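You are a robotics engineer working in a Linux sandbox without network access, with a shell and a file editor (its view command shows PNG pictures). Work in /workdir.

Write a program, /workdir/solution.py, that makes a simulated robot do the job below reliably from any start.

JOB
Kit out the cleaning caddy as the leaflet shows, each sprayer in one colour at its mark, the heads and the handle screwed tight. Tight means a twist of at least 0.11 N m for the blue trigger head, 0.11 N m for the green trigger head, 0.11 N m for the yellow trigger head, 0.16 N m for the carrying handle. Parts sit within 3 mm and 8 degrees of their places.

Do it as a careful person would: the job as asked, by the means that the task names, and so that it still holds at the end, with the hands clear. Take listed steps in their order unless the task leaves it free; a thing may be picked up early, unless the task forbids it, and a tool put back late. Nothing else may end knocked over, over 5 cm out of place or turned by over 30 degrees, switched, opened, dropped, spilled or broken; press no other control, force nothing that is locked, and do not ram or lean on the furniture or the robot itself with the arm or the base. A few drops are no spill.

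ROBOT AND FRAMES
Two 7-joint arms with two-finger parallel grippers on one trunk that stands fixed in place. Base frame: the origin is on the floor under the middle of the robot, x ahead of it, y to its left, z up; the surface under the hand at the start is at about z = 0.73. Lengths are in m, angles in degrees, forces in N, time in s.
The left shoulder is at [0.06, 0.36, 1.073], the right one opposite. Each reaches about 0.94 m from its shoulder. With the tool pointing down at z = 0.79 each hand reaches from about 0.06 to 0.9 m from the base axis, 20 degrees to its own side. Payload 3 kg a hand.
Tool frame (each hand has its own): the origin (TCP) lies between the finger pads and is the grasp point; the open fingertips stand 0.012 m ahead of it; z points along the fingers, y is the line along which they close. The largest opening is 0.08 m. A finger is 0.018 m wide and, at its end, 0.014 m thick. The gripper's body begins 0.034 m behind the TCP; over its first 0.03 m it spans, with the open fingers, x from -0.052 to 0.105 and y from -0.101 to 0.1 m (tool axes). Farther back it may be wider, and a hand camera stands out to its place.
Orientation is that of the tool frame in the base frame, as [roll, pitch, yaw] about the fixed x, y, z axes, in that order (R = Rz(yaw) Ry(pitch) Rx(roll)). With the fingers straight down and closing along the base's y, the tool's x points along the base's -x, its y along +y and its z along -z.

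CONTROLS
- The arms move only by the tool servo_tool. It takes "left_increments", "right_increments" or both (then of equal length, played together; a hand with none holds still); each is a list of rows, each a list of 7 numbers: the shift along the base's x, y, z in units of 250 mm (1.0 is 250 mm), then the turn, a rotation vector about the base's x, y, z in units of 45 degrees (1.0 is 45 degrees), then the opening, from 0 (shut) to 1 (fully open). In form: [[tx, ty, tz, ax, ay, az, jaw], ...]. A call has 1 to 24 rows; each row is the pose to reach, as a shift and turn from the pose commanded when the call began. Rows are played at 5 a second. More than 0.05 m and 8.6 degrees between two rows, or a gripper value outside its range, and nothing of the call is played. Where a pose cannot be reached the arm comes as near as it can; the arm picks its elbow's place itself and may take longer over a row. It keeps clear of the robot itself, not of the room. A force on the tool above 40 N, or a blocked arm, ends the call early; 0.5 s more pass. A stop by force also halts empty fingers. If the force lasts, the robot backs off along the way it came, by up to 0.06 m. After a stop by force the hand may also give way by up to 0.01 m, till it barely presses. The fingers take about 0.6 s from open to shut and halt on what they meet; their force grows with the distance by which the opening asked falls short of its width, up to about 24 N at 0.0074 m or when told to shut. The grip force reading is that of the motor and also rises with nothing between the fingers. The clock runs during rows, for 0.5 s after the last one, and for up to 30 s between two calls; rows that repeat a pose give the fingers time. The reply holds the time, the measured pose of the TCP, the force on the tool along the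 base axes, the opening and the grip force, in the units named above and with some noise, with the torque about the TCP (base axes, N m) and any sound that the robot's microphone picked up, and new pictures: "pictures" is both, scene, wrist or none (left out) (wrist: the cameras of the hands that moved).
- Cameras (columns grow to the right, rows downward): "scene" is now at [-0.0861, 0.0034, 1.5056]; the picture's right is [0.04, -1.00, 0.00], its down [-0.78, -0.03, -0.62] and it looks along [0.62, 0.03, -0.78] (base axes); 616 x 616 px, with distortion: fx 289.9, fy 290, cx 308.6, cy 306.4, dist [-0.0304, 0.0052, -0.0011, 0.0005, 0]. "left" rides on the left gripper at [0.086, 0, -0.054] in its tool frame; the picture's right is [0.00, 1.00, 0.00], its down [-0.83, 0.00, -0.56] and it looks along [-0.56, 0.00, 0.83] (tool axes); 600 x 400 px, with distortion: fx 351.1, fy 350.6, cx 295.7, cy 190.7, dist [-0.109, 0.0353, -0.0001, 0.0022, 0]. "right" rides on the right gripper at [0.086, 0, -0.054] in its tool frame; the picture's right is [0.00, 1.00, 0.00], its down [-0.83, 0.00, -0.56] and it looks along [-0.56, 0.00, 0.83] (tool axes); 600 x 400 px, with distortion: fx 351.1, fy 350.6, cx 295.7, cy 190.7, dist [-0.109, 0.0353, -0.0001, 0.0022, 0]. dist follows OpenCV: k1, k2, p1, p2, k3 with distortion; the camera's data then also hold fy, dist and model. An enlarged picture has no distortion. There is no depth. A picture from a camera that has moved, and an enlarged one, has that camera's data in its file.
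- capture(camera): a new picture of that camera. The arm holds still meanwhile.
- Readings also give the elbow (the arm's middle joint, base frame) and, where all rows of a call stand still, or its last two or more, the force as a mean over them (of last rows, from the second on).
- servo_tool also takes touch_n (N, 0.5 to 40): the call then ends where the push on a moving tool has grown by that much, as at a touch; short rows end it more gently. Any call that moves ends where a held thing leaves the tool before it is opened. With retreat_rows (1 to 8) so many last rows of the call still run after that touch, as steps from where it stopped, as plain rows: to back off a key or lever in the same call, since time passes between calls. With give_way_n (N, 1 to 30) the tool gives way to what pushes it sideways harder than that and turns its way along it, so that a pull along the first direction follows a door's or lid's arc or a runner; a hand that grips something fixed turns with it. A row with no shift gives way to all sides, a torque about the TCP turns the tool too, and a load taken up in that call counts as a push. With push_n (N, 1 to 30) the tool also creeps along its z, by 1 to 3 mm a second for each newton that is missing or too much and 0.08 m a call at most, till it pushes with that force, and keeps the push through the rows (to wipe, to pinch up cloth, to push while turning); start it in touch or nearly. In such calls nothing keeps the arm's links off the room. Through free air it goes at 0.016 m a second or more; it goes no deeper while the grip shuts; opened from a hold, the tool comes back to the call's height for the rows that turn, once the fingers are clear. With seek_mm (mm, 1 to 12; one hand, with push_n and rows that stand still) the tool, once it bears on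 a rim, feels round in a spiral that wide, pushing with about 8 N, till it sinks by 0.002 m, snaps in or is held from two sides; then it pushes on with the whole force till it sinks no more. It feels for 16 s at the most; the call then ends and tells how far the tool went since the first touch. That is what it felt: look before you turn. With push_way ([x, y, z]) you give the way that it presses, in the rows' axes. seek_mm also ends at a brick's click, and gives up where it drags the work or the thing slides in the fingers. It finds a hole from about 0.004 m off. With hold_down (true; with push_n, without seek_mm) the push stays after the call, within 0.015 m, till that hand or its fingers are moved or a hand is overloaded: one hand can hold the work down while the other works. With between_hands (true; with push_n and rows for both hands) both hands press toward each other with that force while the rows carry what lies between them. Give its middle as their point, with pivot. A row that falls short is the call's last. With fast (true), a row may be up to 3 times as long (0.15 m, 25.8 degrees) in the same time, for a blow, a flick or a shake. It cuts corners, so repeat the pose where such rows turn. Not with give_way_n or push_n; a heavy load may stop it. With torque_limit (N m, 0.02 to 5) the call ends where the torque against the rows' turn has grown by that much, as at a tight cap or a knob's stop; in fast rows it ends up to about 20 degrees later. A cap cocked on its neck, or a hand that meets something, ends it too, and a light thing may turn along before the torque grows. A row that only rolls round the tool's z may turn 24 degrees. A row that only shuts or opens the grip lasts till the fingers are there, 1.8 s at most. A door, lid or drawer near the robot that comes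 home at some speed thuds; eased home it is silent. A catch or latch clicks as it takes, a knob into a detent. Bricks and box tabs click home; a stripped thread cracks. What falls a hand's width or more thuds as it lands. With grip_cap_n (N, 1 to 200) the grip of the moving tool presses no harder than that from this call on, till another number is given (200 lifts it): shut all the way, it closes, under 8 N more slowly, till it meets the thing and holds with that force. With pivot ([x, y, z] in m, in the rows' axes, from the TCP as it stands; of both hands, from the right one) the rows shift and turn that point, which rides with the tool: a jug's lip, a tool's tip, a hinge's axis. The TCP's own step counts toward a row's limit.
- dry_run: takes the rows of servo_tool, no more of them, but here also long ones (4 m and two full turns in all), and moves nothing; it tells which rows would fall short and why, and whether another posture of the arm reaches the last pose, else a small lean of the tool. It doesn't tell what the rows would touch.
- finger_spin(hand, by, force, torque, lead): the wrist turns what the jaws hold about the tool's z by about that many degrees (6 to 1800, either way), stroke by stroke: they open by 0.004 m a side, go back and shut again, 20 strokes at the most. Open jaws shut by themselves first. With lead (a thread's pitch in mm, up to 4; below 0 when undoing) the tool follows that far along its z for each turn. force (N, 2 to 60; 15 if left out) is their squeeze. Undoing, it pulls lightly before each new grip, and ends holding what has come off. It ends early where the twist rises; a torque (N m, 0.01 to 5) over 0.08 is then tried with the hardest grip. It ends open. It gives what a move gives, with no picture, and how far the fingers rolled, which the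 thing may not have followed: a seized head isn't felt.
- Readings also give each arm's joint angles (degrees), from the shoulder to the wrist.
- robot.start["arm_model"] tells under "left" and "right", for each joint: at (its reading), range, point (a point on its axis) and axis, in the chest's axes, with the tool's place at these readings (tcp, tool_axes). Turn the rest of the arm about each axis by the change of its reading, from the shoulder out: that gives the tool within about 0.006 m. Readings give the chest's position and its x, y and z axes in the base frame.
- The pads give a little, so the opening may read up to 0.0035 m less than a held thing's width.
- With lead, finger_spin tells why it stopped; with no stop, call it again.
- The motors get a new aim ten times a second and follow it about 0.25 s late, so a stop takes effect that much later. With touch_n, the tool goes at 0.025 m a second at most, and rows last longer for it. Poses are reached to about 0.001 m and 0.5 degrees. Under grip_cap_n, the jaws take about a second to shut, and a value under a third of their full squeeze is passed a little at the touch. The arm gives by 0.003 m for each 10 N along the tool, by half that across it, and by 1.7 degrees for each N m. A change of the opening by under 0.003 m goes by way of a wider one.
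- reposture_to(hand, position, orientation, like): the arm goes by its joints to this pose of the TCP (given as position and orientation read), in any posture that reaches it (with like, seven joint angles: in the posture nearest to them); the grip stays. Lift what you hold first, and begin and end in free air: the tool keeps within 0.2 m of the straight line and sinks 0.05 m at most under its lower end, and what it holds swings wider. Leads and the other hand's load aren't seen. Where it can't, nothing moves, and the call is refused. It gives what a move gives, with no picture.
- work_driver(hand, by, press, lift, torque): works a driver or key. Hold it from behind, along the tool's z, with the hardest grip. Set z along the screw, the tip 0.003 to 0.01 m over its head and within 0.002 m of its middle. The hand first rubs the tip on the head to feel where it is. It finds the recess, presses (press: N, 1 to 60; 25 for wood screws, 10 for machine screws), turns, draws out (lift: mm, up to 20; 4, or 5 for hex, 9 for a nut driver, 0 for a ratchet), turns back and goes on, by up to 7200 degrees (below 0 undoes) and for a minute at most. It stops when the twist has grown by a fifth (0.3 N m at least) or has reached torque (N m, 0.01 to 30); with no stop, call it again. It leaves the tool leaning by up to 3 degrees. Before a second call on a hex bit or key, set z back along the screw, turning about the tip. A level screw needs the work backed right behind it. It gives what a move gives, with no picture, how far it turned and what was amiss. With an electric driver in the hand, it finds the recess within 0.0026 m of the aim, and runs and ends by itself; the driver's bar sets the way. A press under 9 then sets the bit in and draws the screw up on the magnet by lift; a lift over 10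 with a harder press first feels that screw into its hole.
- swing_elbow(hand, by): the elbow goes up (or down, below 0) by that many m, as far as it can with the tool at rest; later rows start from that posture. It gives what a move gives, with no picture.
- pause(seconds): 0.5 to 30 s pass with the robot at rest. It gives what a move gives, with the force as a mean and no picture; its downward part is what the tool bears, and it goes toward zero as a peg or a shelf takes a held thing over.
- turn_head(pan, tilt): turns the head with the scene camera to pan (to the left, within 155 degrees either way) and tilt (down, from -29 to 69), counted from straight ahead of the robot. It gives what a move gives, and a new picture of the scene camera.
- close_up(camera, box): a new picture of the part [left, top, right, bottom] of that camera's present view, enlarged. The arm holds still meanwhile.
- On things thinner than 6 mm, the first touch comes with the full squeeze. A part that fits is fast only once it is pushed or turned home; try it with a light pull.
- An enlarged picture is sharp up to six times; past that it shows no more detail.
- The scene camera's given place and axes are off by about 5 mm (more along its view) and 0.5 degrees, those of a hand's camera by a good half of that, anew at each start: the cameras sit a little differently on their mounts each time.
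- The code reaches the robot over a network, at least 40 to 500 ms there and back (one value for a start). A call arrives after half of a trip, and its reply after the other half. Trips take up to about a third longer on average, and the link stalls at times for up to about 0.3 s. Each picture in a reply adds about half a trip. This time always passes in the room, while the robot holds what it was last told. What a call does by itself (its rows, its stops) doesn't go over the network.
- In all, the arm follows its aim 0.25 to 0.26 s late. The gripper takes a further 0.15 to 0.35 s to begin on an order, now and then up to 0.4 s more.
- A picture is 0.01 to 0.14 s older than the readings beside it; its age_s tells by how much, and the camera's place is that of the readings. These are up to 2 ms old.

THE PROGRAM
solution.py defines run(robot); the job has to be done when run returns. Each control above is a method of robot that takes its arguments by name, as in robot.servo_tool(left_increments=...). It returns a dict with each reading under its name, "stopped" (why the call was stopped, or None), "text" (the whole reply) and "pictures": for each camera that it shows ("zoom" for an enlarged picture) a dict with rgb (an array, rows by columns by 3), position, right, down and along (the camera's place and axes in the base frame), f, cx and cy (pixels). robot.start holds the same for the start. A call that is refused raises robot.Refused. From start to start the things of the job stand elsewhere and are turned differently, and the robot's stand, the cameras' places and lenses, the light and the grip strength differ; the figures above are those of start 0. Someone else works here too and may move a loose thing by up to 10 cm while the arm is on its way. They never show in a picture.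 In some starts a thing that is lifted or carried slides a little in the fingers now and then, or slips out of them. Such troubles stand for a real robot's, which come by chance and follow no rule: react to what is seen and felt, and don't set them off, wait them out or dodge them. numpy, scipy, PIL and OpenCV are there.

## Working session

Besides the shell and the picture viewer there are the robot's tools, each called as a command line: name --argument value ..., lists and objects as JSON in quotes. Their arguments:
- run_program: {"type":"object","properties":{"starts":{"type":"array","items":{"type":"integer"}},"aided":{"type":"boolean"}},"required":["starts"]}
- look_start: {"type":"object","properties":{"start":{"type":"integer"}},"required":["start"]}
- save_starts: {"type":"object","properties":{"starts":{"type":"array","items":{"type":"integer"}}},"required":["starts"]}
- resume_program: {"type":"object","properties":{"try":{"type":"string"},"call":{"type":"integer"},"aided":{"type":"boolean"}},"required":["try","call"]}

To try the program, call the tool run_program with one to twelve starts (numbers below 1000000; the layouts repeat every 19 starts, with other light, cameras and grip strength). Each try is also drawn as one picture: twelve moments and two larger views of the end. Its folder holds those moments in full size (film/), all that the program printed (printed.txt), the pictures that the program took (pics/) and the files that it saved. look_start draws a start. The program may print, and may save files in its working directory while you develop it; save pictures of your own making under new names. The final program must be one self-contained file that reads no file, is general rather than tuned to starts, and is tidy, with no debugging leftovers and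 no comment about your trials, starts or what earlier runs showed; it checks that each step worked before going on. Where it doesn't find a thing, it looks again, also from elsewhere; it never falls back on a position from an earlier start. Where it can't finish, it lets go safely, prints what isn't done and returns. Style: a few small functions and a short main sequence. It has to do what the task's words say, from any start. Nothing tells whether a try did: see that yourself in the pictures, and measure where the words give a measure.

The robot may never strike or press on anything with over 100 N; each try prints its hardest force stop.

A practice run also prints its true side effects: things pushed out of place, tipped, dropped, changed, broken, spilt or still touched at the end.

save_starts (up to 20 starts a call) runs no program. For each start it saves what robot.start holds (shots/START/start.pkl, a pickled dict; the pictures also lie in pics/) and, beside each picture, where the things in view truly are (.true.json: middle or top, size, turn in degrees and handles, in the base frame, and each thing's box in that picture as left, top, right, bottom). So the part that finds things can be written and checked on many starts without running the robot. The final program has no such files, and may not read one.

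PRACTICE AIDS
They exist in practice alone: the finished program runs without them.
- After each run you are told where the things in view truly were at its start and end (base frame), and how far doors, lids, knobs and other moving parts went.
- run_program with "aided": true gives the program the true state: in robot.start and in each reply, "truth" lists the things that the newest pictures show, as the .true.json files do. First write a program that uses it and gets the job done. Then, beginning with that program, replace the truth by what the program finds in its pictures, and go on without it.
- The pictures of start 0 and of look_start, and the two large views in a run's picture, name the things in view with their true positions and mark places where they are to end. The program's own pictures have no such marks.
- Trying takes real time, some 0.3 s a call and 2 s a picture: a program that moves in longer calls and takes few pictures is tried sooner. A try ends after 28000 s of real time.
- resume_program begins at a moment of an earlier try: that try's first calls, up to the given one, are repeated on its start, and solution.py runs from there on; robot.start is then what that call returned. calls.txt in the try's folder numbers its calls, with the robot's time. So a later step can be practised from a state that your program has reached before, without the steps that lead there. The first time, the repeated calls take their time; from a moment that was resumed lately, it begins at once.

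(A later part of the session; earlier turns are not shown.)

```bash
cd /workdir; cat src/e_work.py
```

```text
# ---------------------------------------------------------------- choosing a grasp

Plan = namedtuple("Plan", "cost part arm hold pick place site")  # without a hold, the part is pushed
LEANS = (0, 12, -12, 24, -24, 34, -34, 44, -44, -50, 55)


def grasp(cell, pose, hold, yaw, lean):
    """The aim for a hold: the fingertips reach no further down the part than upright ones, nor to the floor."""
    axis = pose[:3, 2]
    slant = np.degrees(np.arccos(np.clip(-tool_frame([0, 0, 0, yaw, lean])[:3, 2] @ axis, -1, 1)))
    point = carry(pose, hold.point) + (tip_depth(slant) - tip_depth(0)) * axis
    up = across(UP, axis) if abs(axis[2]) < 0.7 else UP
    point += up / up[2] * max(cell.floor(point) + tip_depth(lean) + 0.0015 - point[2], 0) * (not hold.back)
    return backed(np.r_[point, yaw, lean], hold.back)


def laps(aim):
    return [aim + [0, 0, 0, lap, 0] for lap in (-360, 0, 360) if abs(aim[3] + lap) < 280]


def grasps(cell, pose, hold, lean):
    """The aims with this lean whose fingers close as the hold needs."""
    if hold.way is None:
        first = heading(pose[:, 2]) if tilt_of(pose) > 6 else yaw_of(pose)
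        yaws = [yaw for yaw in first + np.arange(0, 360, 15) if abs(frame(yaw=yaw)[:, 1] @ pose[:, 2]) < 0.14]
    else:
        yaws = [heading(pose[:, hold.way]) + side for side in (-90, 90) if abs(pose[2, hold.way]) < 0.4]
    aims = [grasp(cell, pose, hold, wrap(yaw + hold.skew), lean) for yaw in yaws]
    point = carry(pose, hold.point)
    return [lap for aim in aims if np.linalg.norm(aim[:3] - point) < 0.011 + hold.back for lap in laps(aim)]


def placings(grip, goals):
    """Each goal with each aim that has a part there which sits in the hand as grip says."""
    for site in goals:
        tool = site.pose @ np.linalg.inv(grip)
        if abs(tool[2, 1]) < 0.4 and tool[2, 2] < -0.42:
            yield from ((site, aim) for aim in laps(aim_of(tool, 0)))


def lean_cost(lean):
    return (abs(lean) / 14) ** 1.5 / 2


def strain(arm, part, site, hold, aim, cloud):
    """How awkward it is to hold the part at a site with this aim and to lift it away (inf: impossible)."""
    way = way_up(raised(aim, part.lift(site)), 0.1, TABLE + 0.16 + part.shape.top)
    cost = max(arm.posture(point)[1] for point in [aim, *way]) + 10 * arm.avoids(aim)
    if cost == np.inf or aim[2] - tip_depth(aim[4]) < TABLE - 0.004:
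        return np.inf
    gaps = np.min([arm.gaps(point, hold.opening, cloud) for point in (aim, way[0])], axis=0)
    if abs(aim[4]) > 3 and gaps.min() >= 0.004:
        grip = np.linalg.inv(tool_frame(aim)) @ site.pose
        leaning_on = 0 if site.carrier else max(0.006 - part_gap(part, site.pose, cloud), 0)
        gaps = np.r_[gaps, leaning_on + min(part_gap(part, tool_frame(point) @ grip, cloud)
                                            for point in np.linspace(*way[:2], 6)[1:])]
    return np.inf if gaps.min() < 0.004 else cost + np.sum(np.maximum(2.2 - gaps / 0.01, 0) ** 2)


def plan_move(cell, part, start, goals, leans=LEANS, skews=(0,), without=None):
    """The easiest way to take the part from start to one of the goals, or None."""
    best, cloud, known = Plan(np.inf, *[None] * 6), cell.cloud(part, without), {}
    itself, around = carry(start.pose, part.shape.cloud), lru_cache(None)(lambda site: nearby(cloud, site.middle))
    holds = [(hold, 0) for hold in part.kind.holds]
    if goals and not goals[0].carrier and not start.standing:
        holds += [(hold, 2) for hold in part.kind.more_holds]
    holds = [(hold._replace(skew=skew), extra + abs(skew) / 10) for skew in skews for hold, extra in holds]

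    def cost_at(arm, site, hold, aim):
        key = (arm, hold.opening, *np.round(aim * [1000, 1000, 1000, 1, 1]))
        if key not in known:
            known[key] = strain(arm, part, site, hold, aim, around(site))
        return known[key]

    for lean, (hold, extra) in itertools.product(leans, holds):
        picks = grasps(cell, start.pose, hold, lean) if lean_cost(lean) + extra < best.cost else []
        for pick, arm in itertools.product(picks, cell.arms):
            cost = lean_cost(lean) + extra + abs(pick[3] - arm.aim[3]) / 200 + 0.7 * (arm.aim[1] * arm.outwards > 0.42)
            if cost >= best.cost or cost + cost_at(arm, start, hold, pick) >= best.cost:
                continue
            if (extra or start.fallen) and arm.gaps(pick, hold.opening - 0.002, itself).min() < 0.001:
                continue
            cost, tool = cost + cost_at(arm, start, hold, pick), tool_frame(pick)
            squared = part.squared(start.pose, hold, tool[:3, 1])
            if hold.skew:
                cost += 500 * max(cell.overlap(part, squared) - cell.overlap(part, start.pose), 0)
            for site, place in placings(np.linalg.inv(tool) @ squared, goals):
                total = cost + lean_cost(place[4]) + abs(place[3] - pick[3]) / 200 + min(tilt_of(site.pose), 30) / 8
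                if total < best.cost and total + cost_at(arm, site, hold, place) < best.cost:
                    best = Plan(total + cost_at(arm, site, hold, place), part, arm, hold, pick, place, site)
    return best if best.arm else None


def spare_sites(cell, part, attitude, *tilts):
    """Places with room to put the part down, righted from an attitude until one of these tilts is left."""
    cloud, sites = cell.cloud(part), []
    spots = box(np.arange(0.32, 0.81, 0.04), np.arange(-0.48, 0.49, 0.04), [TABLE])
    spots = spots[cell.inland(spots) > (0.2 if part.kind.steady is None else 0.05 + part.shape.top / 2)]
    merit = np.minimum(cdist(spots[:, :2], cloud[:, :2]).min(1), 0.14)
    merit -= 0.1 * np.linalg.norm(spots - (0.48, part.pose[1, 3] / 2, TABLE), axis=1)
    for _ in range(5):
        spot = spots[merit.argmax()]
        merit[np.linalg.norm(spots - spot, axis=1) < 0.15] = -np.inf
        for tilt, yaw in itertools.product(set(tilts), range(0, 360, 30)):
            pose = frame(yaw=yaw) @ swung(attitude, np.zeros(3), attitude[:3, 2], UP, tilt)
            corners = carry(pose, part.shape.corners)
            sites.append(part.at(frame(spot - [*corners[:, :2].mean(0), corners[:, 2].min()]) @ pose))
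    return [site for site in sites if part_gap(part, site.pose, cloud) > 0.02]


def goals_of(cell, part):
    """Where the part should go next: to its entry, unless it first has to be stood up on the table."""
    steady = part.kind.steady
    if part.fallen and steady is not None:
        return spare_sites(cell, part, part.pose, 0, steady / 2, steady)
    return part.alike(part.entry)


def stopovers(cell, part):
    """Where the part can be put for a while, lying or standing as it does now."""
    if part.spares and not part.fallen:
        return [site for site in cell.homes(part) if site in part.spares]
    sites = spare_sites(cell, part, part.pose, tilt_of(part.pose) if part.fallen else 0)
    return [site for k, site in enumerate(sites)
            if all(part.shape.apart(site.pose, earlier.pose) > 0.002 for earlier in sites[max(k - 11, 0):k])]


def plan_stopover(cell, part):
    """A move of the part to a place from which it can go on."""
    goals, plans = goals_of(cell, part), []
    for site in stopovers(cell, part):
        if len(plans) < 8 and (plan := plan_move(cell, part, part, part.alike(site))):
            if onward := plan_move(cell, part, site, goals):
                plans.append(plan._replace(cost=plan.cost + onward.cost))
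    return min(plans, key=lambda plan: plan.cost, default=None)


def plan_clearing(cell, part, site, decisive):
    """A move of a neighbour away from the site; if decisive, of one that alone keeps the hand from there."""
    def distance(thing):
        return cdist(carry(thing.pose, thing.shape.cloud)[:, :2], site.middle[None, :2]).min()

    rack = cell.rack
    if not rack.spares:  # the rack is no part of the caddy, so it is shifted only a little
        rack.spares = [rack.at(frame(shift) @ rack.pose) for shift in lathe((0.033, 0), sides=8)]
    for other in sorted(cell.others(part), key=distance):
        if not isinstance(other, Part) or other.carrier or any(t.carrier is other for t in cell.others()):
            continue
        if distance(other) > 0.2 or decisive and not plan_move(cell, part, site, [site], without=other):
            continue
        for spare in sorted(stopovers(cell, other), key=lambda s: -min(distance(s), 0.2)):
            if distance(spare) > distance(other) + 0.01 and part_gap(other, spare.pose, cell.cloud(other)) > 0.008:
                if plan := plan_move(cell, other, other, [spare] if other is rack else other.alike(spare)):
                    return plan
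    return None


def slides(cell, part):
    """Where the part has room to slide or swing to, the most open places first, each with the point to push at."""
    cloud, heights = nearby(cell.cloud(part), part.middle), carry(part.pose, part.shape.corners)[:, 2]
    walls, tall = (cloud[cloud[:, 2] > height] for height in (heights.min() + 0.003, heights.min() + 0.04))
    least, options = min(part_gap(part, part.pose, walls) - 0.002, 0.003), []
    paths = [(part.middle, [frame(0.005 * step * way) for step in range(1, 49)]) for way in lathe((1, 0), sides=16)]
    for ends, way in itertools.product(((0.15, 0.7), (0.85, 0.3)), (-5, 5)) if part.fallen else ():
        point, pivot = carry(part.pose, np.outer(ends, part.shape.top * UP))
        paths.append((point, [frame(pivot, way * step) @ frame(-pivot) for step in range(1, 13)]))
    for point, path in paths:
        for step, change in enumerate(path, 1):
            site = part.at(change @ part.pose)
            gap = part_gap(part, site.pose, walls)
            if gap < least or cell.inland(site.middle) < min(cell.inland(part.middle), 0.1) or site.middle[0] > 0.88:
                break
            if step in (6, 12, 18, 24, 36, 48):
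                room = cdist(site.middle[None, :2], tall[:, :2]).min(initial=0.13) + gap - step / 1500
                options.append((room, site, point, carry(change, point) - point))
    return [option[1:] for option in sorted(options, key=lambda option: -option[0])]


def plan_push(cell, part, site, point, shift):
    """The easiest way for the shut fingers to bring the part to a site by shifting this point of it."""
    itself, cloud = carry(part.pose, part.shape.cloud), nearby(cell.cloud(part), point + shift / 2)
    front, best = itself[abs((itself - point) @ np.cross(UP, unit(shift))) < 0.014], None
    start = point - (np.max((point - front) @ unit(shift)) + 0.021) * unit(shift)
    depths = {max(z, itself[:, 2].min() + 0.003) for z in (front[:, 2].mean() - 0.008, front[:, 2].max() - 0.012)}
    for lean, yaw, depth, arm in itertools.product((0, 24, -24, 44, -44, 60), range(-180, 181, 20), depths, cell.arms):
        first = np.r_[start[:2], depth + tip_depth(lean), yaw, lean]
        line = np.linspace(first, first + np.r_[shift + 0.01 * unit(shift), 0, 0], 7)
        cost = lean_cost(lean) + max(arm.posture(aim)[1] for aim in line) + 10 * arm.avoids(first)
        if cost < (best.cost if best else np.inf) and arm.gaps(first, 0, itself).min() > 0.003:
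            if all(arm.gaps(aim, 0, cloud).min() > 0.0025 for aim in line):
                best = Plan(cost, part, arm, None, first, line[-1], site)
    return best


def plan_raking(cell, part):
    """A push that brings the part into the open, if possible so far that it can be grasped."""
    options = slides(cell, part)
    helpful = (option for option in options if plan_move(cell, part, option[0], option[:1], leans=(0, 24, -24)))
    return next(filter(None, (plan_push(cell, part, *option) for option in itertools.chain(helpful, options))), None)


def plan_detour(cell, part):
    """A move that brings the part nearer to being mounted, where it cannot go on directly."""
    site = part if plan_move(cell, part, part.entry, [part.entry]) else part.entry
    if site is part and plan_move(cell, part, part, [part]):
        plan = plan_stopover(cell, part)
    else:
        plan = plan_clearing(cell, part, site, decisive=True)
    if not plan and site is part and not part.carrier:
        sites = [alike for spare in stopovers(cell, part) for alike in part.alike(spare)]
        plan = plan_move(cell, part, part, sites, skews=(20, -20, 40, -40, 60, -60)) or plan_raking(cell, part)
    if plan := plan or plan_clearing(cell, part, site, decisive=False):
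        return plan
    raise Impasse(f"there is no room to grasp the {part.name}")


# ---------------------------------------------------------------- picking and placing

def take(cell, plan):
    """Grasp the part, by what the hand's camera shows on the way down."""
    arm, hold, part, planned = plan.arm, plan.hold, plan.part, plan.part.pose

    def aim():
        return grasp(cell, part.pose, hold, plan.pick[3] + yaw_of(part.pose @ np.linalg.inv(planned)), plan.pick[4])

    arm.opening = hold.opening
    cell.travel(arm, backed(aim(), 0.045), look=True)
    view = arm.view()
    for thing in dict.fromkeys((part.ground, part)):
        cell.confirm(thing, view, 0.01)
    cell.look_around(view, part.middle, part.ground)
    met = arm.move(backed(aim(), 0.045), aim(), step=0.005, touch_n=6, look=True)
    if not met or np.linalg.norm((arm.aim - aim())[:3]) < 0.003:
        cell.confirm(part, arm.view(), 0.007 if part.fallen else 0.003)
        arm.play(arm.rest(0.0))
    if abs(arm.read("opening") - hold.width) > 0.004:
        arm.barred.append(arm.aim)
        cell.missing.append(part)
        raise Trouble(f"the {part.name} could not be grasped")
    part.pose = part.squared(part.pose, hold, arm.pose[:3, 1])
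    part.rest_on(arm)
    part.place[1, 3] -= carry(part.place, hold.point)[1]
    arm.held, arm.took, part.hold = part, arm.aim, hold


def let_go(arm, look=False):
    """Open the fingers and draw them back."""
    arm.held = None
    arm.play(arm.rest(min(arm.read("opening") + 0.014, 0.08)))
    arm.move(raised(arm.aim, 0.004), backed(raised(arm.aim, 0.004), 0.042), step=0.02, look=look)


def gauge(cell, arm):
    """Measure how the held part sits in the fingers: as before, unless the picture shows that it has slid."""
    part, view, closing = arm.held, arm.view(), arm.pose[:3, 1]
    axis, others = across(part.pose[:3, 2] - 0.01 * arm.pose[:3, 2], closing), cell.others(part)
    about = frame(arm.pose[:3, 3], axes=np.c_[np.cross(closing, axis), closing, axis])
    best, spin = part.at(part.pose), 0.3 if part.hold.way else 8
    quality = fit(best, [view], others, (2, 0.3, 0, 1, 3, spin), about)
    for swing in (0, -8, 8, -16, 16):
        if quality < 0.7 or not swing:
            slid = part.at(about @ nudge(np.r_[0, 0, 0, 0, swing, 0]) @ np.linalg.inv(about) @ part.pose)
            better = measure(slid, view, others, (3, 0.3, 4, 2, 5, spin), (12, 0, 18, 5, 12, 0), about) - 0.06
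            if better > quality:
                best, quality = slid, better
    if quality > 0.35:
        part.pose = part.shape.spun_like(best.pose, part.pose)


def holding(arm, site, yaw):
    """The aim, near this yaw, at which the held part is just over the site."""
    part = arm.held
    aim = aim_of(site.pose @ np.linalg.inv(part.place), yaw)
    aim[:3] += (site.pose - tool_frame(aim) @ part.place)[:3, 3]
    return raised(aim, part.lift(site))


def line_up(cell, arm, site):
    """The aim that has the held part just over the site, by what the camera shows of both."""
    part, base, view = arm.held, site.carrier, arm.view()
    gauge(cell, arm)
    if base:
        cell.confirm(base.ground, view, 0.012)
    if base and base.carrier:
        fit(base, [view], cell.others(base), (1, 1, 0, 0, 0, 1), reach=REACH[1:])
    aim = holding(arm, site, arm.aim[3])
    seated = raised(aim, part.hold.short - part.lift(site))
    if arm.posture(seated)[1] == np.inf or arm.gaps(seated, arm.read("opening"), cell.cloud(part)).min() < -0.004:
        raise Trouble(f"the {part.name} has slid too far in the fingers")
    return aim


def head_for(arm, aim):
    """Waypoints to an aim close ahead: onto the line of its fingers, then along it."""
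    return backed(aim, max((aim - arm.aim)[:3] @ tool_frame(aim)[:3, 2], 0)), aim


def approach(cell, arm, site):
    """Bring the held part down to just over the site; return the aim that centres it there."""
    for _ in range(4):
        aim = line_up(cell, arm, site)
        if np.linalg.norm((aim - arm.aim)[:3]) < 0.003 and np.abs(aim - arm.aim)[3:].max() < 2:
            return aim
        if arm.move(*head_for(arm, aim), step=0.01, touch_n=5, look=True):
            arm.move(backed(raised(arm.aim, 0.005), 0.012), look=True)
        check_grip(arm)
    raise Trouble(f"the {arm.held.name} cannot be lined up")


def check_grip(arm):
    if not arm.grips():
        raise Trouble(f"the {arm.held.name} has slipped out")


def insert(cell, arm, site):
    """Let the held part down until it bears; feel for the way in where it bears too early."""
    part = arm.held

    def is_in():
        check_grip(arm)
        note("miss", part.name, (part.pose - site.pose)[:3, 3] * 1000)
        return (part.pose - site.pose)[2, 3] - part.hold.short < (0.005 if part.thread else 0.003)

    for _ in range(3):
        above = approach(cell, arm, site)
        arm.move(above, raised(above, part.hold.short - part.lift(site) - 0.003), step=0.005, touch_n=4)
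        if not is_in():
            arm.play(arm.rest() * 2, push_n=6, seek_mm=3, push_way=[0, 0, -1])
        if not is_in():
            gauge(cell, arm)
        if is_in():
            return
        arm.move(raised(arm.aim, above[2] + 0.01 - arm.aim[2]), look=True)
    raise Trouble(f"the {part.name} does not go in")


def lower(cell, arm, site):
    """Let the held part down at a site: into or onto another thing, or until it touches the table."""
    if site.carrier:
        insert(cell, arm, site)
    else:
        above = line_up(cell, arm, site)
        arm.move(*head_for(arm, above), raised(above, -arm.held.lift(site) - 0.01), step=0.005, touch_n=3)
        check_grip(arm)


def release(cell, arm, part, site):
    """Let go of the part and measure whether it sits at the site."""
    turn = yaw_of(np.linalg.inv(site.pose) @ part.pose)
    part.carrier, part.place = site.carrier, site.place @ frame(yaw=turn)
    let_go(arm, look=True)
    view, others, upright = arm.view(), cell.others(part), part.place
    if not site.carrier:
        if not (site.standing and cell.spot(part, view)):
            cell.missing.append(part)
        return
    cell.spot(site.ground, view)
    quality = measure(part, view, others, (2, 2, 2, 2, 2, 10), (5, 5, 12, 10, 10, 10), doubt=0.35)
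    note("settled", part.name, quality, (part.pose - site.pose)[:3, 3] * 1000, tilt_of(part.pose), wrap(yaw_of(part.pose) - yaw_of(site.pose)))
    if quality < 0.3 or not part.sits(site):
        cell.missing.append(part)
        raise Trouble(f"the {part.name} does not seem to be seated")
    part.place = upright
    fit(part, [view], others, (1, 1, 0, 0, 0, 5), reach=REACH[1:])


def fetch(cell, plan):
    """Fetch the part and let it down at the plan's site, still holding it."""
    arm, lift = plan.arm, plan.part.lift(plan.part)
    take(cell, plan)
    cell.travel(arm, backed(holding(arm, plan.site, plan.place[3]), 0.03), raised(arm.aim, lift), look=True)
    lower(cell, arm, plan.site)


def push(cell, plan):
    """Push the part along with the fingertips, gently, and leave it to be looked for."""
    arm, part = plan.arm, plan.part
    arm.opening = 0.001
    cell.travel(arm, backed(plan.pick, 0.045))
    cell.missing.append(part)
    if arm.move(plan.pick, step=0.005, touch_n=4) or arm.move(plan.place, step=0.005, touch_n=4):
        arm.barred.append(plan.pick)
    gone = unit(plan.place[:3] - plan.pick[:3]) * np.linalg.norm((arm.aim - plan.pick)[:2])
    part.pose = frame(gone) @ part.pose
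    arm.move(backed(arm.aim - np.r_[0.004 * unit(gone), 0, 0], 0.045), step=0.01)


# ---------------------------------------------------------------- screwing

def stroke(arm, part):
    """Turn the part as far as the wrist goes, slowly toward the thread's end; tell whether it stopped."""
    lowest, left = arm.lowest_yaw(), part.thread.turn - part.turned
    start, stopped = arm.aim[3], None
    for yaw, pace in ((max(lowest, start - left + 40), 15), (lowest, 4 if left > -60 else 8)):
        if yaw < arm.aim[3] - 0.5 and not stopped:
            stopped = arm.play(arm.stretch(np.r_[arm.aim[:3], yaw, 0], turn=pace), push_n=4, torque_limit=0.12)
    part.wind(start - arm.aim[3])
    return stopped


def regrasp(arm, part):
    """Let go, turn the hand back by half a turn above the part, and grasp it again."""
    width = arm.read("opening")
    again = np.r_[carry(part.pose, part.hold.point), arm.aim[3] + 180, 0]
    rows = arm.rest(width + 0.028) + arm.stretch(raised(again, 0.03) - [0, 0, 0, 180, 0]) + arm.rest()
    rows += arm.stretch(raised(again, 0.03), turn=22.5) + arm.rest() + arm.stretch(again, 0.015) + arm.rest(0.0)
    if arm.play(rows) or abs(arm.read("opening") - width) > 0.003:
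        raise Trouble(f"the {part.name} could not be grasped again")


def tighten(arm, part):
    """Turn on in small steps until the twist is ample, if possible with the part square; tell whether it came to be."""
    twists = [0, 0]
    while len(twists) < 12:
        arm.play(arm.stretch(np.r_[arm.aim[:3], arm.aim[3] - 2.5, 0]) + arm.rest())
        twists.append(arm.read("ft_torque")[2])
        part.wind(2.5)
        if np.mean(twists[-2:]) > part.thread.twist * (1 if part.turned > part.thread.turn - 1.5 else 1.6):
            note("tightened", part.name, part.turned, twists)
            return True
        if len(twists) > 4 and max(twists[-3:]) < 0.06:
            break
    note("not tightened", part.name, part.turned, twists)
    return False


def screw(cell, part):
    """Turn the part that sits on its thread down it, half a turn to a stroke, until it is tight."""
    arm = part.carrier
    if arm in cell.arms and (abs(arm.aim[4]) > 2.5 or np.linalg.norm((arm.pose - part.pose)[:2, 3]) > 0.003):
        release(cell, arm, part, part.entry)
    if part.carrier not in cell.arms:
        plan = plan_move(cell, part, part, [part], leans=[0])
        if plan is None:
            raise Impasse(f"no hand can turn the {part.name}")
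        take(cell, plan)
    arm, arm.held = part.carrier, None
    part.rest_on(part.seat.carrier)
    arm.play(arm.stretch(np.r_[arm.aim[:4], 0]), push_n=4)
    while part.turned < part.thread.turn + 400:
        if stroke(arm, part) and tighten(arm, part):
            return release(cell, arm, part, part.seat)
        if arm.aim[3] < arm.lowest_yaw() + 90:
            regrasp(arm, part)
    raise Impasse(f"the thread of the {part.name} does not take")


# ---------------------------------------------------------------- the job

def choose(cell, todo):
    """The plan for the next move."""
    plans = []
    for part in sorted(todo, key=lambda part: not part.fallen):
        if plan := plan_move(cell, part, part, goals_of(cell, part)):
            plans.append(plan)
            if plan.cost < 4 or part.fallen or todo is cell.steps[-1]:
                return plan
        elif part.fallen:
            return plan_detour(cell, part)
    return min(plans, key=lambda plan: plan.cost) if plans else plan_detour(cell, todo[0])


def advance(cell, todo):
    """Mount one of these parts, or make way for one."""
    recover(cell)
    part = next((part for part in todo if part.carrier is part.seat.carrier), None)
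    if part is None:
        plan = choose(cell, todo)
        part = plan.part
        note("plan", part.name, plan.arm.side, plan.cost, plan.hold and plan.hold.width, plan.pick, plan.place, tilt_of(part.pose), tilt_of(plan.site.pose), plan.site.carrier and plan.site.carrier.name)
        if not plan.hold:
            return push(cell, plan)
        fetch(cell, plan)
        if not (part.thread and plan.site.carrier):
            release(cell, plan.arm, part, plan.site)
        if plan.site.ground is not cell.caddy:
            return
    if part.thread:
        screw(cell, part)
    part.place = part.shape.spun_like(part.place, part.seat.place)
    todo.remove(part)


def put_aside(cell, arm):
    """Put the held part down wherever that is easiest."""
    part, cloud = arm.held, cell.cloud(arm.held)
    attitude = tool_frame(arm.took) @ part.place
    tilts = [tilt_of(attitude)] + ([] if part.kind.steady is None else [0, min(part.kind.steady, tilt_of(attitude))])
    sites = [alike for site in cell.homes(part) if site in part.spares for alike in part.alike(site)]
    sites += spare_sites(cell, part, attitude, *tilts)
    options = [(strain(arm, part, site, part.hold, aim, cloud) + lean_cost(aim[4]) + tilt_of(site.pose) / 4
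                + abs(aim[3] - arm.aim[3]) / 100 + 20 * (not site.carrier), site, aim)
               for site, aim in placings(part.place, sites)]
    cost, site, aim = min(options, key=lambda option: option[0], default=(np.inf, None, None))
    if cost == np.inf:
        raise Impasse(f"there is no room to put the {part.name} down")
    cell.travel(arm, backed(holding(arm, site, aim[3]), 0.1), look=True)
    lower(cell, arm, site)
    release(cell, arm, part, site)


def recover(cell):
    """After a setback: find what has gone missing, and empty the hands safely."""
    for arm in cell.arms:
        if arm.held and not arm.grips():
            arm.held.rest_on(None)
            cell.missing.append(arm.held)
            arm.held = None
        if not arm.held and arm.opening == 0:
            let_go(arm)
        if abs(arm.read("joint angles")[0]) > 100:
            cell.park(arm)
            arm.unwind()
    while cell.missing or any(arm.held for arm in cell.arms):
        if cell.missing:
            cell.find(cell.missing[0])
        else:
            put_aside(cell, next(arm for arm in cell.arms if arm.held))


def persist(step, *arguments):
    """Try a step until it goes through without a setback."""
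    for _ in range(8):
        try:
            return step(*arguments)
        except Trouble as trouble:
            print(f"Setback: {trouble}.")
            note("SETBACK", trouble)
    raise Impasse("too many setbacks")


def work(cell):
    """Take the leaflet's steps in their order."""
    persist(cell.survey)
    for todo in cell.steps:
        for _ in range(len(todo) + 10):
            if todo:
                persist(advance, cell, todo)
        if todo:
            raise Impasse(f"the {todo[0].name} cannot be brought to its place")


def withdraw(cell):
    """Set down what a hand still holds, and take both hands clear."""
    for arm in cell.arms:
        if arm.held and arm.grips():
            arm.move(raised(arm.aim, TABLE - arm.aim[2]), step=0.005, touch_n=3)
        if arm.opening == 0:
            let_go(arm)
        cell.park(arm)


def run(robot):
    cell = Cell(robot)
    try:
        work(cell)
    except Impasse as trouble:
        print(f"Stopped: {trouble}. Not done: {', '.join(part.name for step in cell.steps for part in step)}.")
    withdraw(cell)
```

```bash
cd /workdir; cat src/c_arm.py src/z_debug.py
```

```text
# ---------------------------------------------------------------- the arms
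# An aim is (x, y, z, yaw, lean): the fingers point down, turned by yaw about the vertical and
# leaning about the line along which they close, the camera's side rising with the lean.

FINGER = Shape((None, box((-9.5, 9.5), (0, 14.5), (12, -9))),
               (None, np.vstack([box((-9.5, 9.5), (4, 14.5), [-9]), box((-11, 11), (14, 27), (-24, -45))])))
HAND = Shape((None, np.vstack([box((-21, 21), (-101.5, 101.5), [-34]), box((-32, 32), (-103, 103), (-100, -250))])),
             (None, box((-53, 0), (-18, 18), (-44, -250))),
             (None, [[x, y, z] for x, z in ((72, -62), (95, -48), (109, -68), (30, -88), (30, -250), (109, -250))
                     for y in (-14, 14)]),
             (None, lathe((46, -105), (46, -300), sides=12)))
CAMERA, SIGHT = np.array([0.086, 0, -0.054]), np.array([-0.56, 0, 0.83])
UPPER_ARM, FOREARM, WRIST_BACK, WRIST_ASIDE = 0.327, 0.393, 0.207, 0.088
# Balls that enclose wrist and forearm: how far each lies toward the elbow and to the side, and its radius.
WRIST = np.array([(0, 0, 0.075), *[(back, side * way, 0.064) for way in (-1, 1) for back, side in
                                   ((0, 0.07), (0.06, 0.075), (0.12, 0.06), (0.2, 0.03))]])


def tool_frame(aim):
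    lean = cv2.Rodrigues(np.radians([0.0, aim[4], 0.0]))[0]
    return frame(aim[:3], aim[3]) @ frame(axes=lean * [-1, 1, -1])


def aim_of(pose, near_yaw):
    yaw = heading(pose[:, 1]) - 90
    return np.r_[pose[:3, 3], near_yaw + wrap(yaw - near_yaw), np.degrees(np.arctan2(pose[2, 0], -pose[2, 2]))]


def raised(aim, by):
    return aim + [0, 0, by, 0, 0]


def backed(aim, by):
    """The aim drawn back along the fingers."""
    return aim - np.r_[by * tool_frame(aim)[:3, 2], 0, 0]


def way_up(aim, back, height):
    """Waypoints from an aim: back along the fingers, straight up to a height, and less leaning there."""
    out = backed(aim, back)
    top = raised(out, max(height - out[2], 0))
    return [aim, out, top, np.r_[top[:4], np.clip(top[4], -34, 34)]]


def sighting(target, distance, yaw, lean):
    """The aim from which the hand's camera has the target in the middle of its picture."""
    axes = tool_frame([0, 0, 0, yaw, lean])[:3, :3]
    return np.r_[target - axes @ (CAMERA + distance * SIGHT), yaw, lean]


class Arm:
    """One arm: its readings, its moves and its camera."""

    def __init__(self, robot, side):
        self.robot, self.side, self.reply = robot, side, robot.start
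        model = robot.start["arm_model"][side]
        self.shoulder = np.array(robot.start["chest position"]) + model["point"][1]
        self.outwards = np.sign(self.shoulder[1])
        way = -np.sign(np.dot(model["axis"][6], model["tool_axes"][2]))
        self.roll_range = np.sort(way * np.array(model["range"][6]))
        self.sent, self.aim = self.pose, aim_of(self.pose, 0)
        self.opening, self.held, self.took, self.mount = 0.08, None, None, np.zeros(7)
        self.free_moves, self.barred = 0, []

    def read(self, name):
        return np.array(self.reply[f"{self.side}_{name}"])

    @property
    def pose(self):
        axes = Rotation.from_euler("xyz", self.read("orientation"), degrees=True).as_matrix()
        return frame(self.read("position"), axes=axes)

    def grips(self):
        """Whether something is between the fingers; a very thin thing cannot be felt, and is taken to be."""
        return self.read("opening") > 0.004 or bool(self.held and self.held.hold.width < 0.004)

    def avoids(self, aim):
        """Whether a move to an aim like this one has gone wrong before."""
        return any((abs(aim - other) < (0.07, 0.07, 0.07, 20, 8)).all() for other in self.barred)

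    def bearing(self, point):
        return heading(point[:2] - self.shoulder[:2])

    def lowest_yaw(self):
        """How far the hand can turn clockwise where it is."""
        return self.bearing(self.aim) + self.roll_range[0] + 30

    def posture(self, aim):
        """The middles of the wrist's balls with the elbow up, and how hard the aim is to reach (inf: not at all)."""
        axes = tool_frame(aim)[:3, :3]
        flange = aim[:3] - WRIST_BACK * axes[:, 2]
        aside = home = across(self.shoulder - flange, axes[:, 2])
        for _ in range(2):
            wrist = flange + WRIST_ASIDE * aside
            span, out = np.linalg.norm(wrist - self.shoulder), unit(wrist - self.shoulder)
            dip = np.arccos(np.clip((FOREARM ** 2 + span ** 2 - UPPER_ARM ** 2) / (2 * FOREARM * span), -1, 1)) + 0.21
            forearm = np.cos(dip) * out - np.sin(dip) * across(UP, out)
            aside = across(0.3 * home + forearm * np.sign(forearm @ home), axes[:, 2])
        plain = aim[3] - self.bearing(wrist)
        roll = plain + wrap(np.degrees(np.arctan2(aside @ axes[:, 1], aside @ axes[:, 0])) - plain)
        bend = np.degrees(np.arctan2(-forearm @ aside, forearm @ axes[:, 2]))
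        room = np.array([(0.71 - span) / 0.05, (span - 0.225) / 0.05, (bend + 22) / 25, (165 - bend) / 20,
                         (roll - self.roll_range[0] - 10) / 20, (self.roll_range[1] - 10 - roll) / 20,
                         (aim[1] * self.outwards + 0.35) / 0.2, (flange[0] - 0.06) / 0.06])
        self.debug = span, bend, roll
        balls = wrist + WRIST[:, :2] @ [-forearm, np.cross(axes[:, 2], aside)]
        return balls, np.inf if room.min() < 0 else 3 * np.sum(np.maximum(1 - room, 0) ** 2)

    def gaps(self, aim, opening, cloud):
        """How far each piece of the hand, the wrist and the fingers stay from the table and the cloud."""
        tool, (balls, _) = tool_frame(aim), self.posture(aim)
        local = carry(np.linalg.inv(tool), cloud)
        gaps = [min(s.gap(local), carry(tool, s.corners)[:, 2].min() - TABLE) for s in HAND.solids]
        high = cloud[cloud[:, 2] > balls[:, 2].min() - 0.11]
        gaps.append((np.minimum(cdist(balls, high).min(1, initial=1), balls[:, 2] - TABLE) - WRIST[:, 2]).min())
        local = local[cloud[:, 2] > aim[2] - tip_depth(aim[4])]
        local[:, 1] = abs(local[:, 1]) - opening / 2
        return np.array(gaps + [min(s.gap(local) for s in FINGER.solids)])

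    def fingers(self):
        return [Thing("finger", FINGER, self.pose @ frame(yaw=yaw) @ frame((0, self.read("opening") / 2, 0)))
                for yaw in (0, 180)]

    def view(self):
        """The picture of the hand's camera that came with the last move, else a new one."""
        if self.side not in self.reply.get("pictures", {}):
            self.reply = {**self.reply, "pictures": self.robot.capture(camera=self.side)["pictures"]}
        if "view" not in self.reply:
            self.reply = {**self.reply, "view": View(self.reply["pictures"][self.side], self.mount, self.fingers())}
        return self.reply["view"]

    def stretch(self, aim, step=0.04, turn=7.5):
        """Rows (aims with the opening) from the present aim to this one, which becomes the present."""
        change = aim - self.aim
        count = int(np.ceil(max(np.linalg.norm(change[:3]) / step, np.hypot(*change[3:]) / turn, 1) - 1e-6))
        rows = [np.r_[self.aim + change * (i + 1) / count, self.opening] for i in range(count)]
        self.aim = np.array(aim, float)
        return rows

    def rest(self, opening=None):
        """A row that stands still, and one that then sets the opening."""
        rows = self.stretch(self.aim)
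        if opening is not None:
            self.opening = opening
            rows += self.stretch(self.aim)
        return rows

    def play(self, rows, look=False, **options):
        """Run the rows, in as many calls as it takes; return why they were stopped, if they were."""
        rows = rows + rows[-1:] if look else rows
        while rows:
            table, previous = [], np.zeros(3)
            for row in rows[:24]:
                turn = Rotation.from_matrix(tool_frame(row)[:3, :3] @ self.sent[:3, :3].T).as_rotvec(degrees=True)
                turn = min(turn, turn - 360 * unit(turn), key=lambda v: np.linalg.norm(v - previous))
                if table and np.linalg.norm(turn - previous) > 8.5 and np.linalg.norm(turn[:2]) > 0.01:
                    break
                table.append([*((row[:3] - self.sent[:3, 3]) / 0.25), *(turn / 45), row[5] / 0.08])
                previous = turn
            last, rows = rows[len(table) - 1], rows[len(table):]
            try:
                self.reply = self.robot.servo_tool(**{f"{self.side}_increments": np.array(table).tolist()},
                                                   pictures="wrist" if look and not rows else "none", **options)
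            except self.robot.Refused as refusal:
                self.go_on_from(self.sent)
                raise Trouble(str(refusal)) from refusal
            stopped = self.follow(last, options, not rows)
            if stopped:
                return stopped
        return None

    def follow(self, last, options, finished):
        """Keep track of the pose that the arm is commanded to after a call that was to end at last."""
        stopped, pose, sent = self.reply["stopped"], self.pose, tool_frame(last)
        miss, twist = self.lag(sent)
        if stopped or "push_n" in options:
            self.free_moves = 0
        if stopped and "row's line" in stopped:
            way = unit(sent[:3, 3] - self.sent[:3, 3])
            sent[:3, 3] += way * (miss @ way)
        elif not stopped and "push_n" in options and "seek_mm" not in options:
            sent[2, 3] = pose[2, 3] - 0.0003 * self.read("force")[2]
        elif stopped or "seek_mm" in options or np.linalg.norm(miss) > 0.008 or np.linalg.norm(twist) > 4:
            self.go_on_from(pose)
            return stopped or "the arm fell short"
        self.sent = sent
        if finished or stopped:
            self.aim = np.r_[sent[:3, 3], last[3:5]]
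        return stopped

    def lag(self, sent):
        """The shift and the turn from this pose to the measured one."""
        pose = self.pose
        return (pose - sent)[:3, 3], Rotation.from_matrix(pose[:3, :3] @ sent[:3, :3].T).as_rotvec(degrees=True)

    def go_on_from(self, pose):
        roll = self.read("joint angles")[6] * self.outwards
        self.sent, self.aim, self.free_moves = pose, aim_of(pose, roll + self.bearing(pose[:3, 3])), 0

    def unwind(self):
        """Bring the joints back to their plain posture, leaving the hand where it is."""
        try:
            self.reply = self.robot.reposture_to(
                hand=self.side, position=self.read("position").tolist(), orientation=self.read("orientation").tolist(),
                like=[0, 0, 0, 120, 0, 60, self.read("joint angles")[6].item()])
        except self.robot.Refused:
            return
        self.go_on_from(self.pose)

    def move(self, *aims, look=False, step=0.04, **options):
        """Go through the aims. The mean lag of such moves tells what a stop has left as the commanded pose."""
        rows = []
        for aim in aims:
            if np.abs(aim - self.aim).max() > 1e-5:
                rows += rows[-1:] + self.stretch(aim, step)
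        stopped = self.play(rows or self.rest(), look, **options)
        if not stopped:
            self.free_moves = min(self.free_moves + 1, 4)
            miss, twist = np.array(self.lag(self.sent)) / self.free_moves
            self.sent = frame(self.sent[:3, 3] + miss, axes=cv2.Rodrigues(np.radians(twist))[0] @ self.sent[:3, :3])
        return stopped


def tip_depth(lean):
    """How far the fingertips reach below the grasp point."""
    return 0.012 * np.cos(np.radians(lean)) + 0.009 * abs(np.sin(np.radians(lean)))


# ======== development only
import pickle, time, traceback
np.set_printoptions(precision=2, suppress=True, linewidth=200)
_S = dict(n=0, clock=0, truth={})
def _fmt(a):
    if isinstance(a, (float, np.floating)): return f"{a:.2f}"
    if isinstance(a, (tuple, list)): return "(" + " ".join(_fmt(x) for x in a) + ")"
    return str(a)
def note(*a):
    with open("log.txt", "a") as f: f.write(f"[{_S['n']} {_S['clock']:.0f}] " + " ".join(_fmt(x) for x in a) + "\n")
def _err(thing):
    key = thing.name.replace(" bottle", "-banded bottle") if "tube" not in thing.name else "dip tube"
    T = [t for t in _S["truth"].get("now", []) if key in t["name"]]
    if not T: return ""
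    mid = (thing.shape.corners.max(0) + thing.shape.corners.min(0)) / 2
    if "caddy" in key: mid[2] = 0.021
    c = carry(thing.pose, mid); t = min(T, key=lambda t: np.linalg.norm(c - t["centre"]))
    y = wrap(yaw_of(thing.pose) - t["yaw"], thing.shape.period) if thing.shape.period else 0
    return f"ERR {((c - t['centre']) * 1000).round(1)} yaw {y:.1f} tilt {tilt_of(thing.pose):.1f}/{t['tilt']}"
_fit, _search, _run, _shows = fit, search, run, Cell.shows
def fit(thing, views, others, slack=STANDING, about=None, reach=REACH):
    a = thing.pose; q = _fit(thing, views, others, slack, about, reach)
    note("  fit", thing.name, len(views), "q", q, "d", ((thing.pose - a)[:3, 3] * 1000).round(1), _err(thing), views[0].mount if len(slack) > 6 else "")
    with open("fits.pkl", "ab") as f:
        pickle.dump(dict(n=_S["n"], name=thing.name, start=a, end=thing.pose, slack=slack, about=about, reach=reach, q=q, views=[(v.call, v.mount, [x.pose for x in v.fingers]) for v in views], others=[(o.name, o.pose) for o in others]), f)
    return q
def search(thing, views, others, area, *a):
    s = _search(thing, views, others, area, *a); note("  search", thing.name, len(views), [a for a, b in s]); return s
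def _shows2(self, thing, view):
    s = _shows(self, thing, view); note("  shows", thing.name, s); return s
Cell.shows = _shows2
_vinit = View.__init__
def _vinit2(self, picture, *a, **k):
    _vinit(self, picture, *a, **k); self.call = picture.get("call", 0)
View.__init__ = _vinit2
class _Spy:
    def __init__(s, robot):
        s.robot, s.start, s.Refused = robot, robot.start, robot.Refused
        pickle.dump(dict(robot.start), open("call0000.pkl", "wb"))
    def __getattr__(s, name):
        def call(**k):
            r = getattr(s.robot, name)(**k); _S["n"] += 1; _S["clock"] = r.get("clock", _S["clock"])
            if r.get("truth"): _S["truth"]["now"] = r["truth"]
            side = "left" if "left_increments" in k else "right" if "right_increments" in k else None
            for p in r.get("pictures", {}).values(): p["call"] = _S["n"]
            keep = dict(r); keep["args"] = (name, k)
            keep["pictures"] = {c: {**p, "rgb": cv2.imencode(".png", p["rgb"])[1]} for c, p in r.get("pictures", {}).items()}
            pickle.dump(keep, open(f"call{_S['n']:04d}.pkl", "wb"))
            if side:
                extra = [l for l in r["text"].split("\n") if not l.startswith(("left", "right", "chest", "head", "clock", "stopped in", "stops so"))]
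                note(side[0].upper(), len(k[side + "_increments"]), {a: b for a, b in k.items() if a in ("touch_n", "push_n", "seek_mm")} or "", "p", r[side + "_position"], "o", r[side + "_orientation"], "F", r[side + "_force"], "Tz", r[side + "_ft_torque"][2], "w", f'{r[side + "_opening"]*1000:.1f}', "q", [int(x) for x in r[side + "_joint angles"]], (r["stopped"] or "")[15:80], extra or "")
            return r
        return call
_fmt0 = _fmt
def _fmt(a):
    if isinstance(a, list) and len(a) == 3 and all(isinstance(x, float) for x in a): return str(a).replace(" ", "")
    return _fmt0(a)
RESUME = None; STEPS = range(9)
_advance, _survey = advance, Cell.survey
def _save(cell):
    nm = lambda c: None if c is None else c.side if isinstance(c, Arm) else c.name
    pickle.dump(dict(things={t.name: {**{k: v for k, v in vars(t).items() if k in ("place", "turned")}, "carrier": nm(t.carrier)} for t in cell.loose + cell.tubes},
                     todo=[p.name for s in cell.steps for p in s],
                     arms={a.side: {k: getattr(a, k) for k in ("sent", "aim", "opening", "mount")} for a in cell.arms}), open(f"state{_S['n']:04d}.pkl", "wb"))
def advance(cell, todo):
    _save(cell); note("ADVANCE"); return _advance(cell, todo)
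def _survey2(cell):
    cell.steps = [s if i in STEPS else [] for i, s in enumerate(cell.steps)]
    if not RESUME: return _survey(cell)
    st = pickle.load(open(f"/workdir/runs/{RESUME[0]}/state{RESUME[1]:04d}.pkl", "rb")); _S["n"] = RESUME[1]
    by = {t.name: t for t in cell.loose + cell.tubes}; by[None] = None
    for name, d in st["things"].items():
        vars(by[name]).update({**d, "carrier": by[d["carrier"]]})
    for s in cell.steps: s[:] = [p for p in s if p.name in st["todo"]]
    for a in cell.arms: vars(a).update(st["arms"][a.side])
Cell.survey = _survey2
def run(robot):
    if RESUME:
        robot.start.update({k: v for k, v in pickle.load(open(f"/workdir/runs/{RESUME[0]}/call0000.pkl", "rb")).items() if k not in robot.start})
    t = time.process_time()
    try: _run(_Spy(robot))
    except Exception: note(traceback.format_exc()); print(traceback.format_exc()[-600:])
    note("cpu", time.process_time() - t)
DROPS = 0
_travel = Cell.travel
def _travel2(self, arm, goal, *first, look=False):
    if "rng" not in _S:
        _S["rng"] = np.random.default_rng(int(abs(self.robot.start["pictures"].get("scene", dict(f=1))["f"]) * 1e4) + int(abs(self.robot.start["left_position"][0]) * 1e4))
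        _S["drop"] = list(_S["rng"].choice(KINDS, DROPS, replace=False)); _S["skip"] = {k: _S["rng"].integers(3) if k in ("bottle", "ring", "tube", "head") and KINDS.count(k) == 1 else 0 for k in KINDS}; _S["done"] = set()
    kind = arm.held and ("tube" if "tube" in arm.held.name else arm.held.name.split()[-1])
    if first and kind in _S["drop"] and arm.held.name not in _S["done"]:
        _S["skip"][kind] -= 1
        if _S["skip"][kind] < 0:
            _S["drop"].remove(kind); _S["done"].add(arm.held.name)
            def play(rows, look=False, **o):
                del arm.play
                k = _S["rng"].integers(min(7, len(rows) - 6), len(rows) - 4); w = min(arm.read("opening") + 0.012, 0.08)
                note("HARNESS", arm.held.name, k, len(rows), rows[k][:5])
                arm.play(rows[:k] + [np.r_[r[:5], w] for r in rows[k:k + 4]]); arm.play(arm.rest(0.0))
                return "test drop"
            arm.play = play
    return _travel(self, arm, goal, *first, look=look)
Cell.travel = _travel2
KINDS = ["bottle", "ring", "tube", "head", "handle", "brush", "pumice", "funnel"]
```

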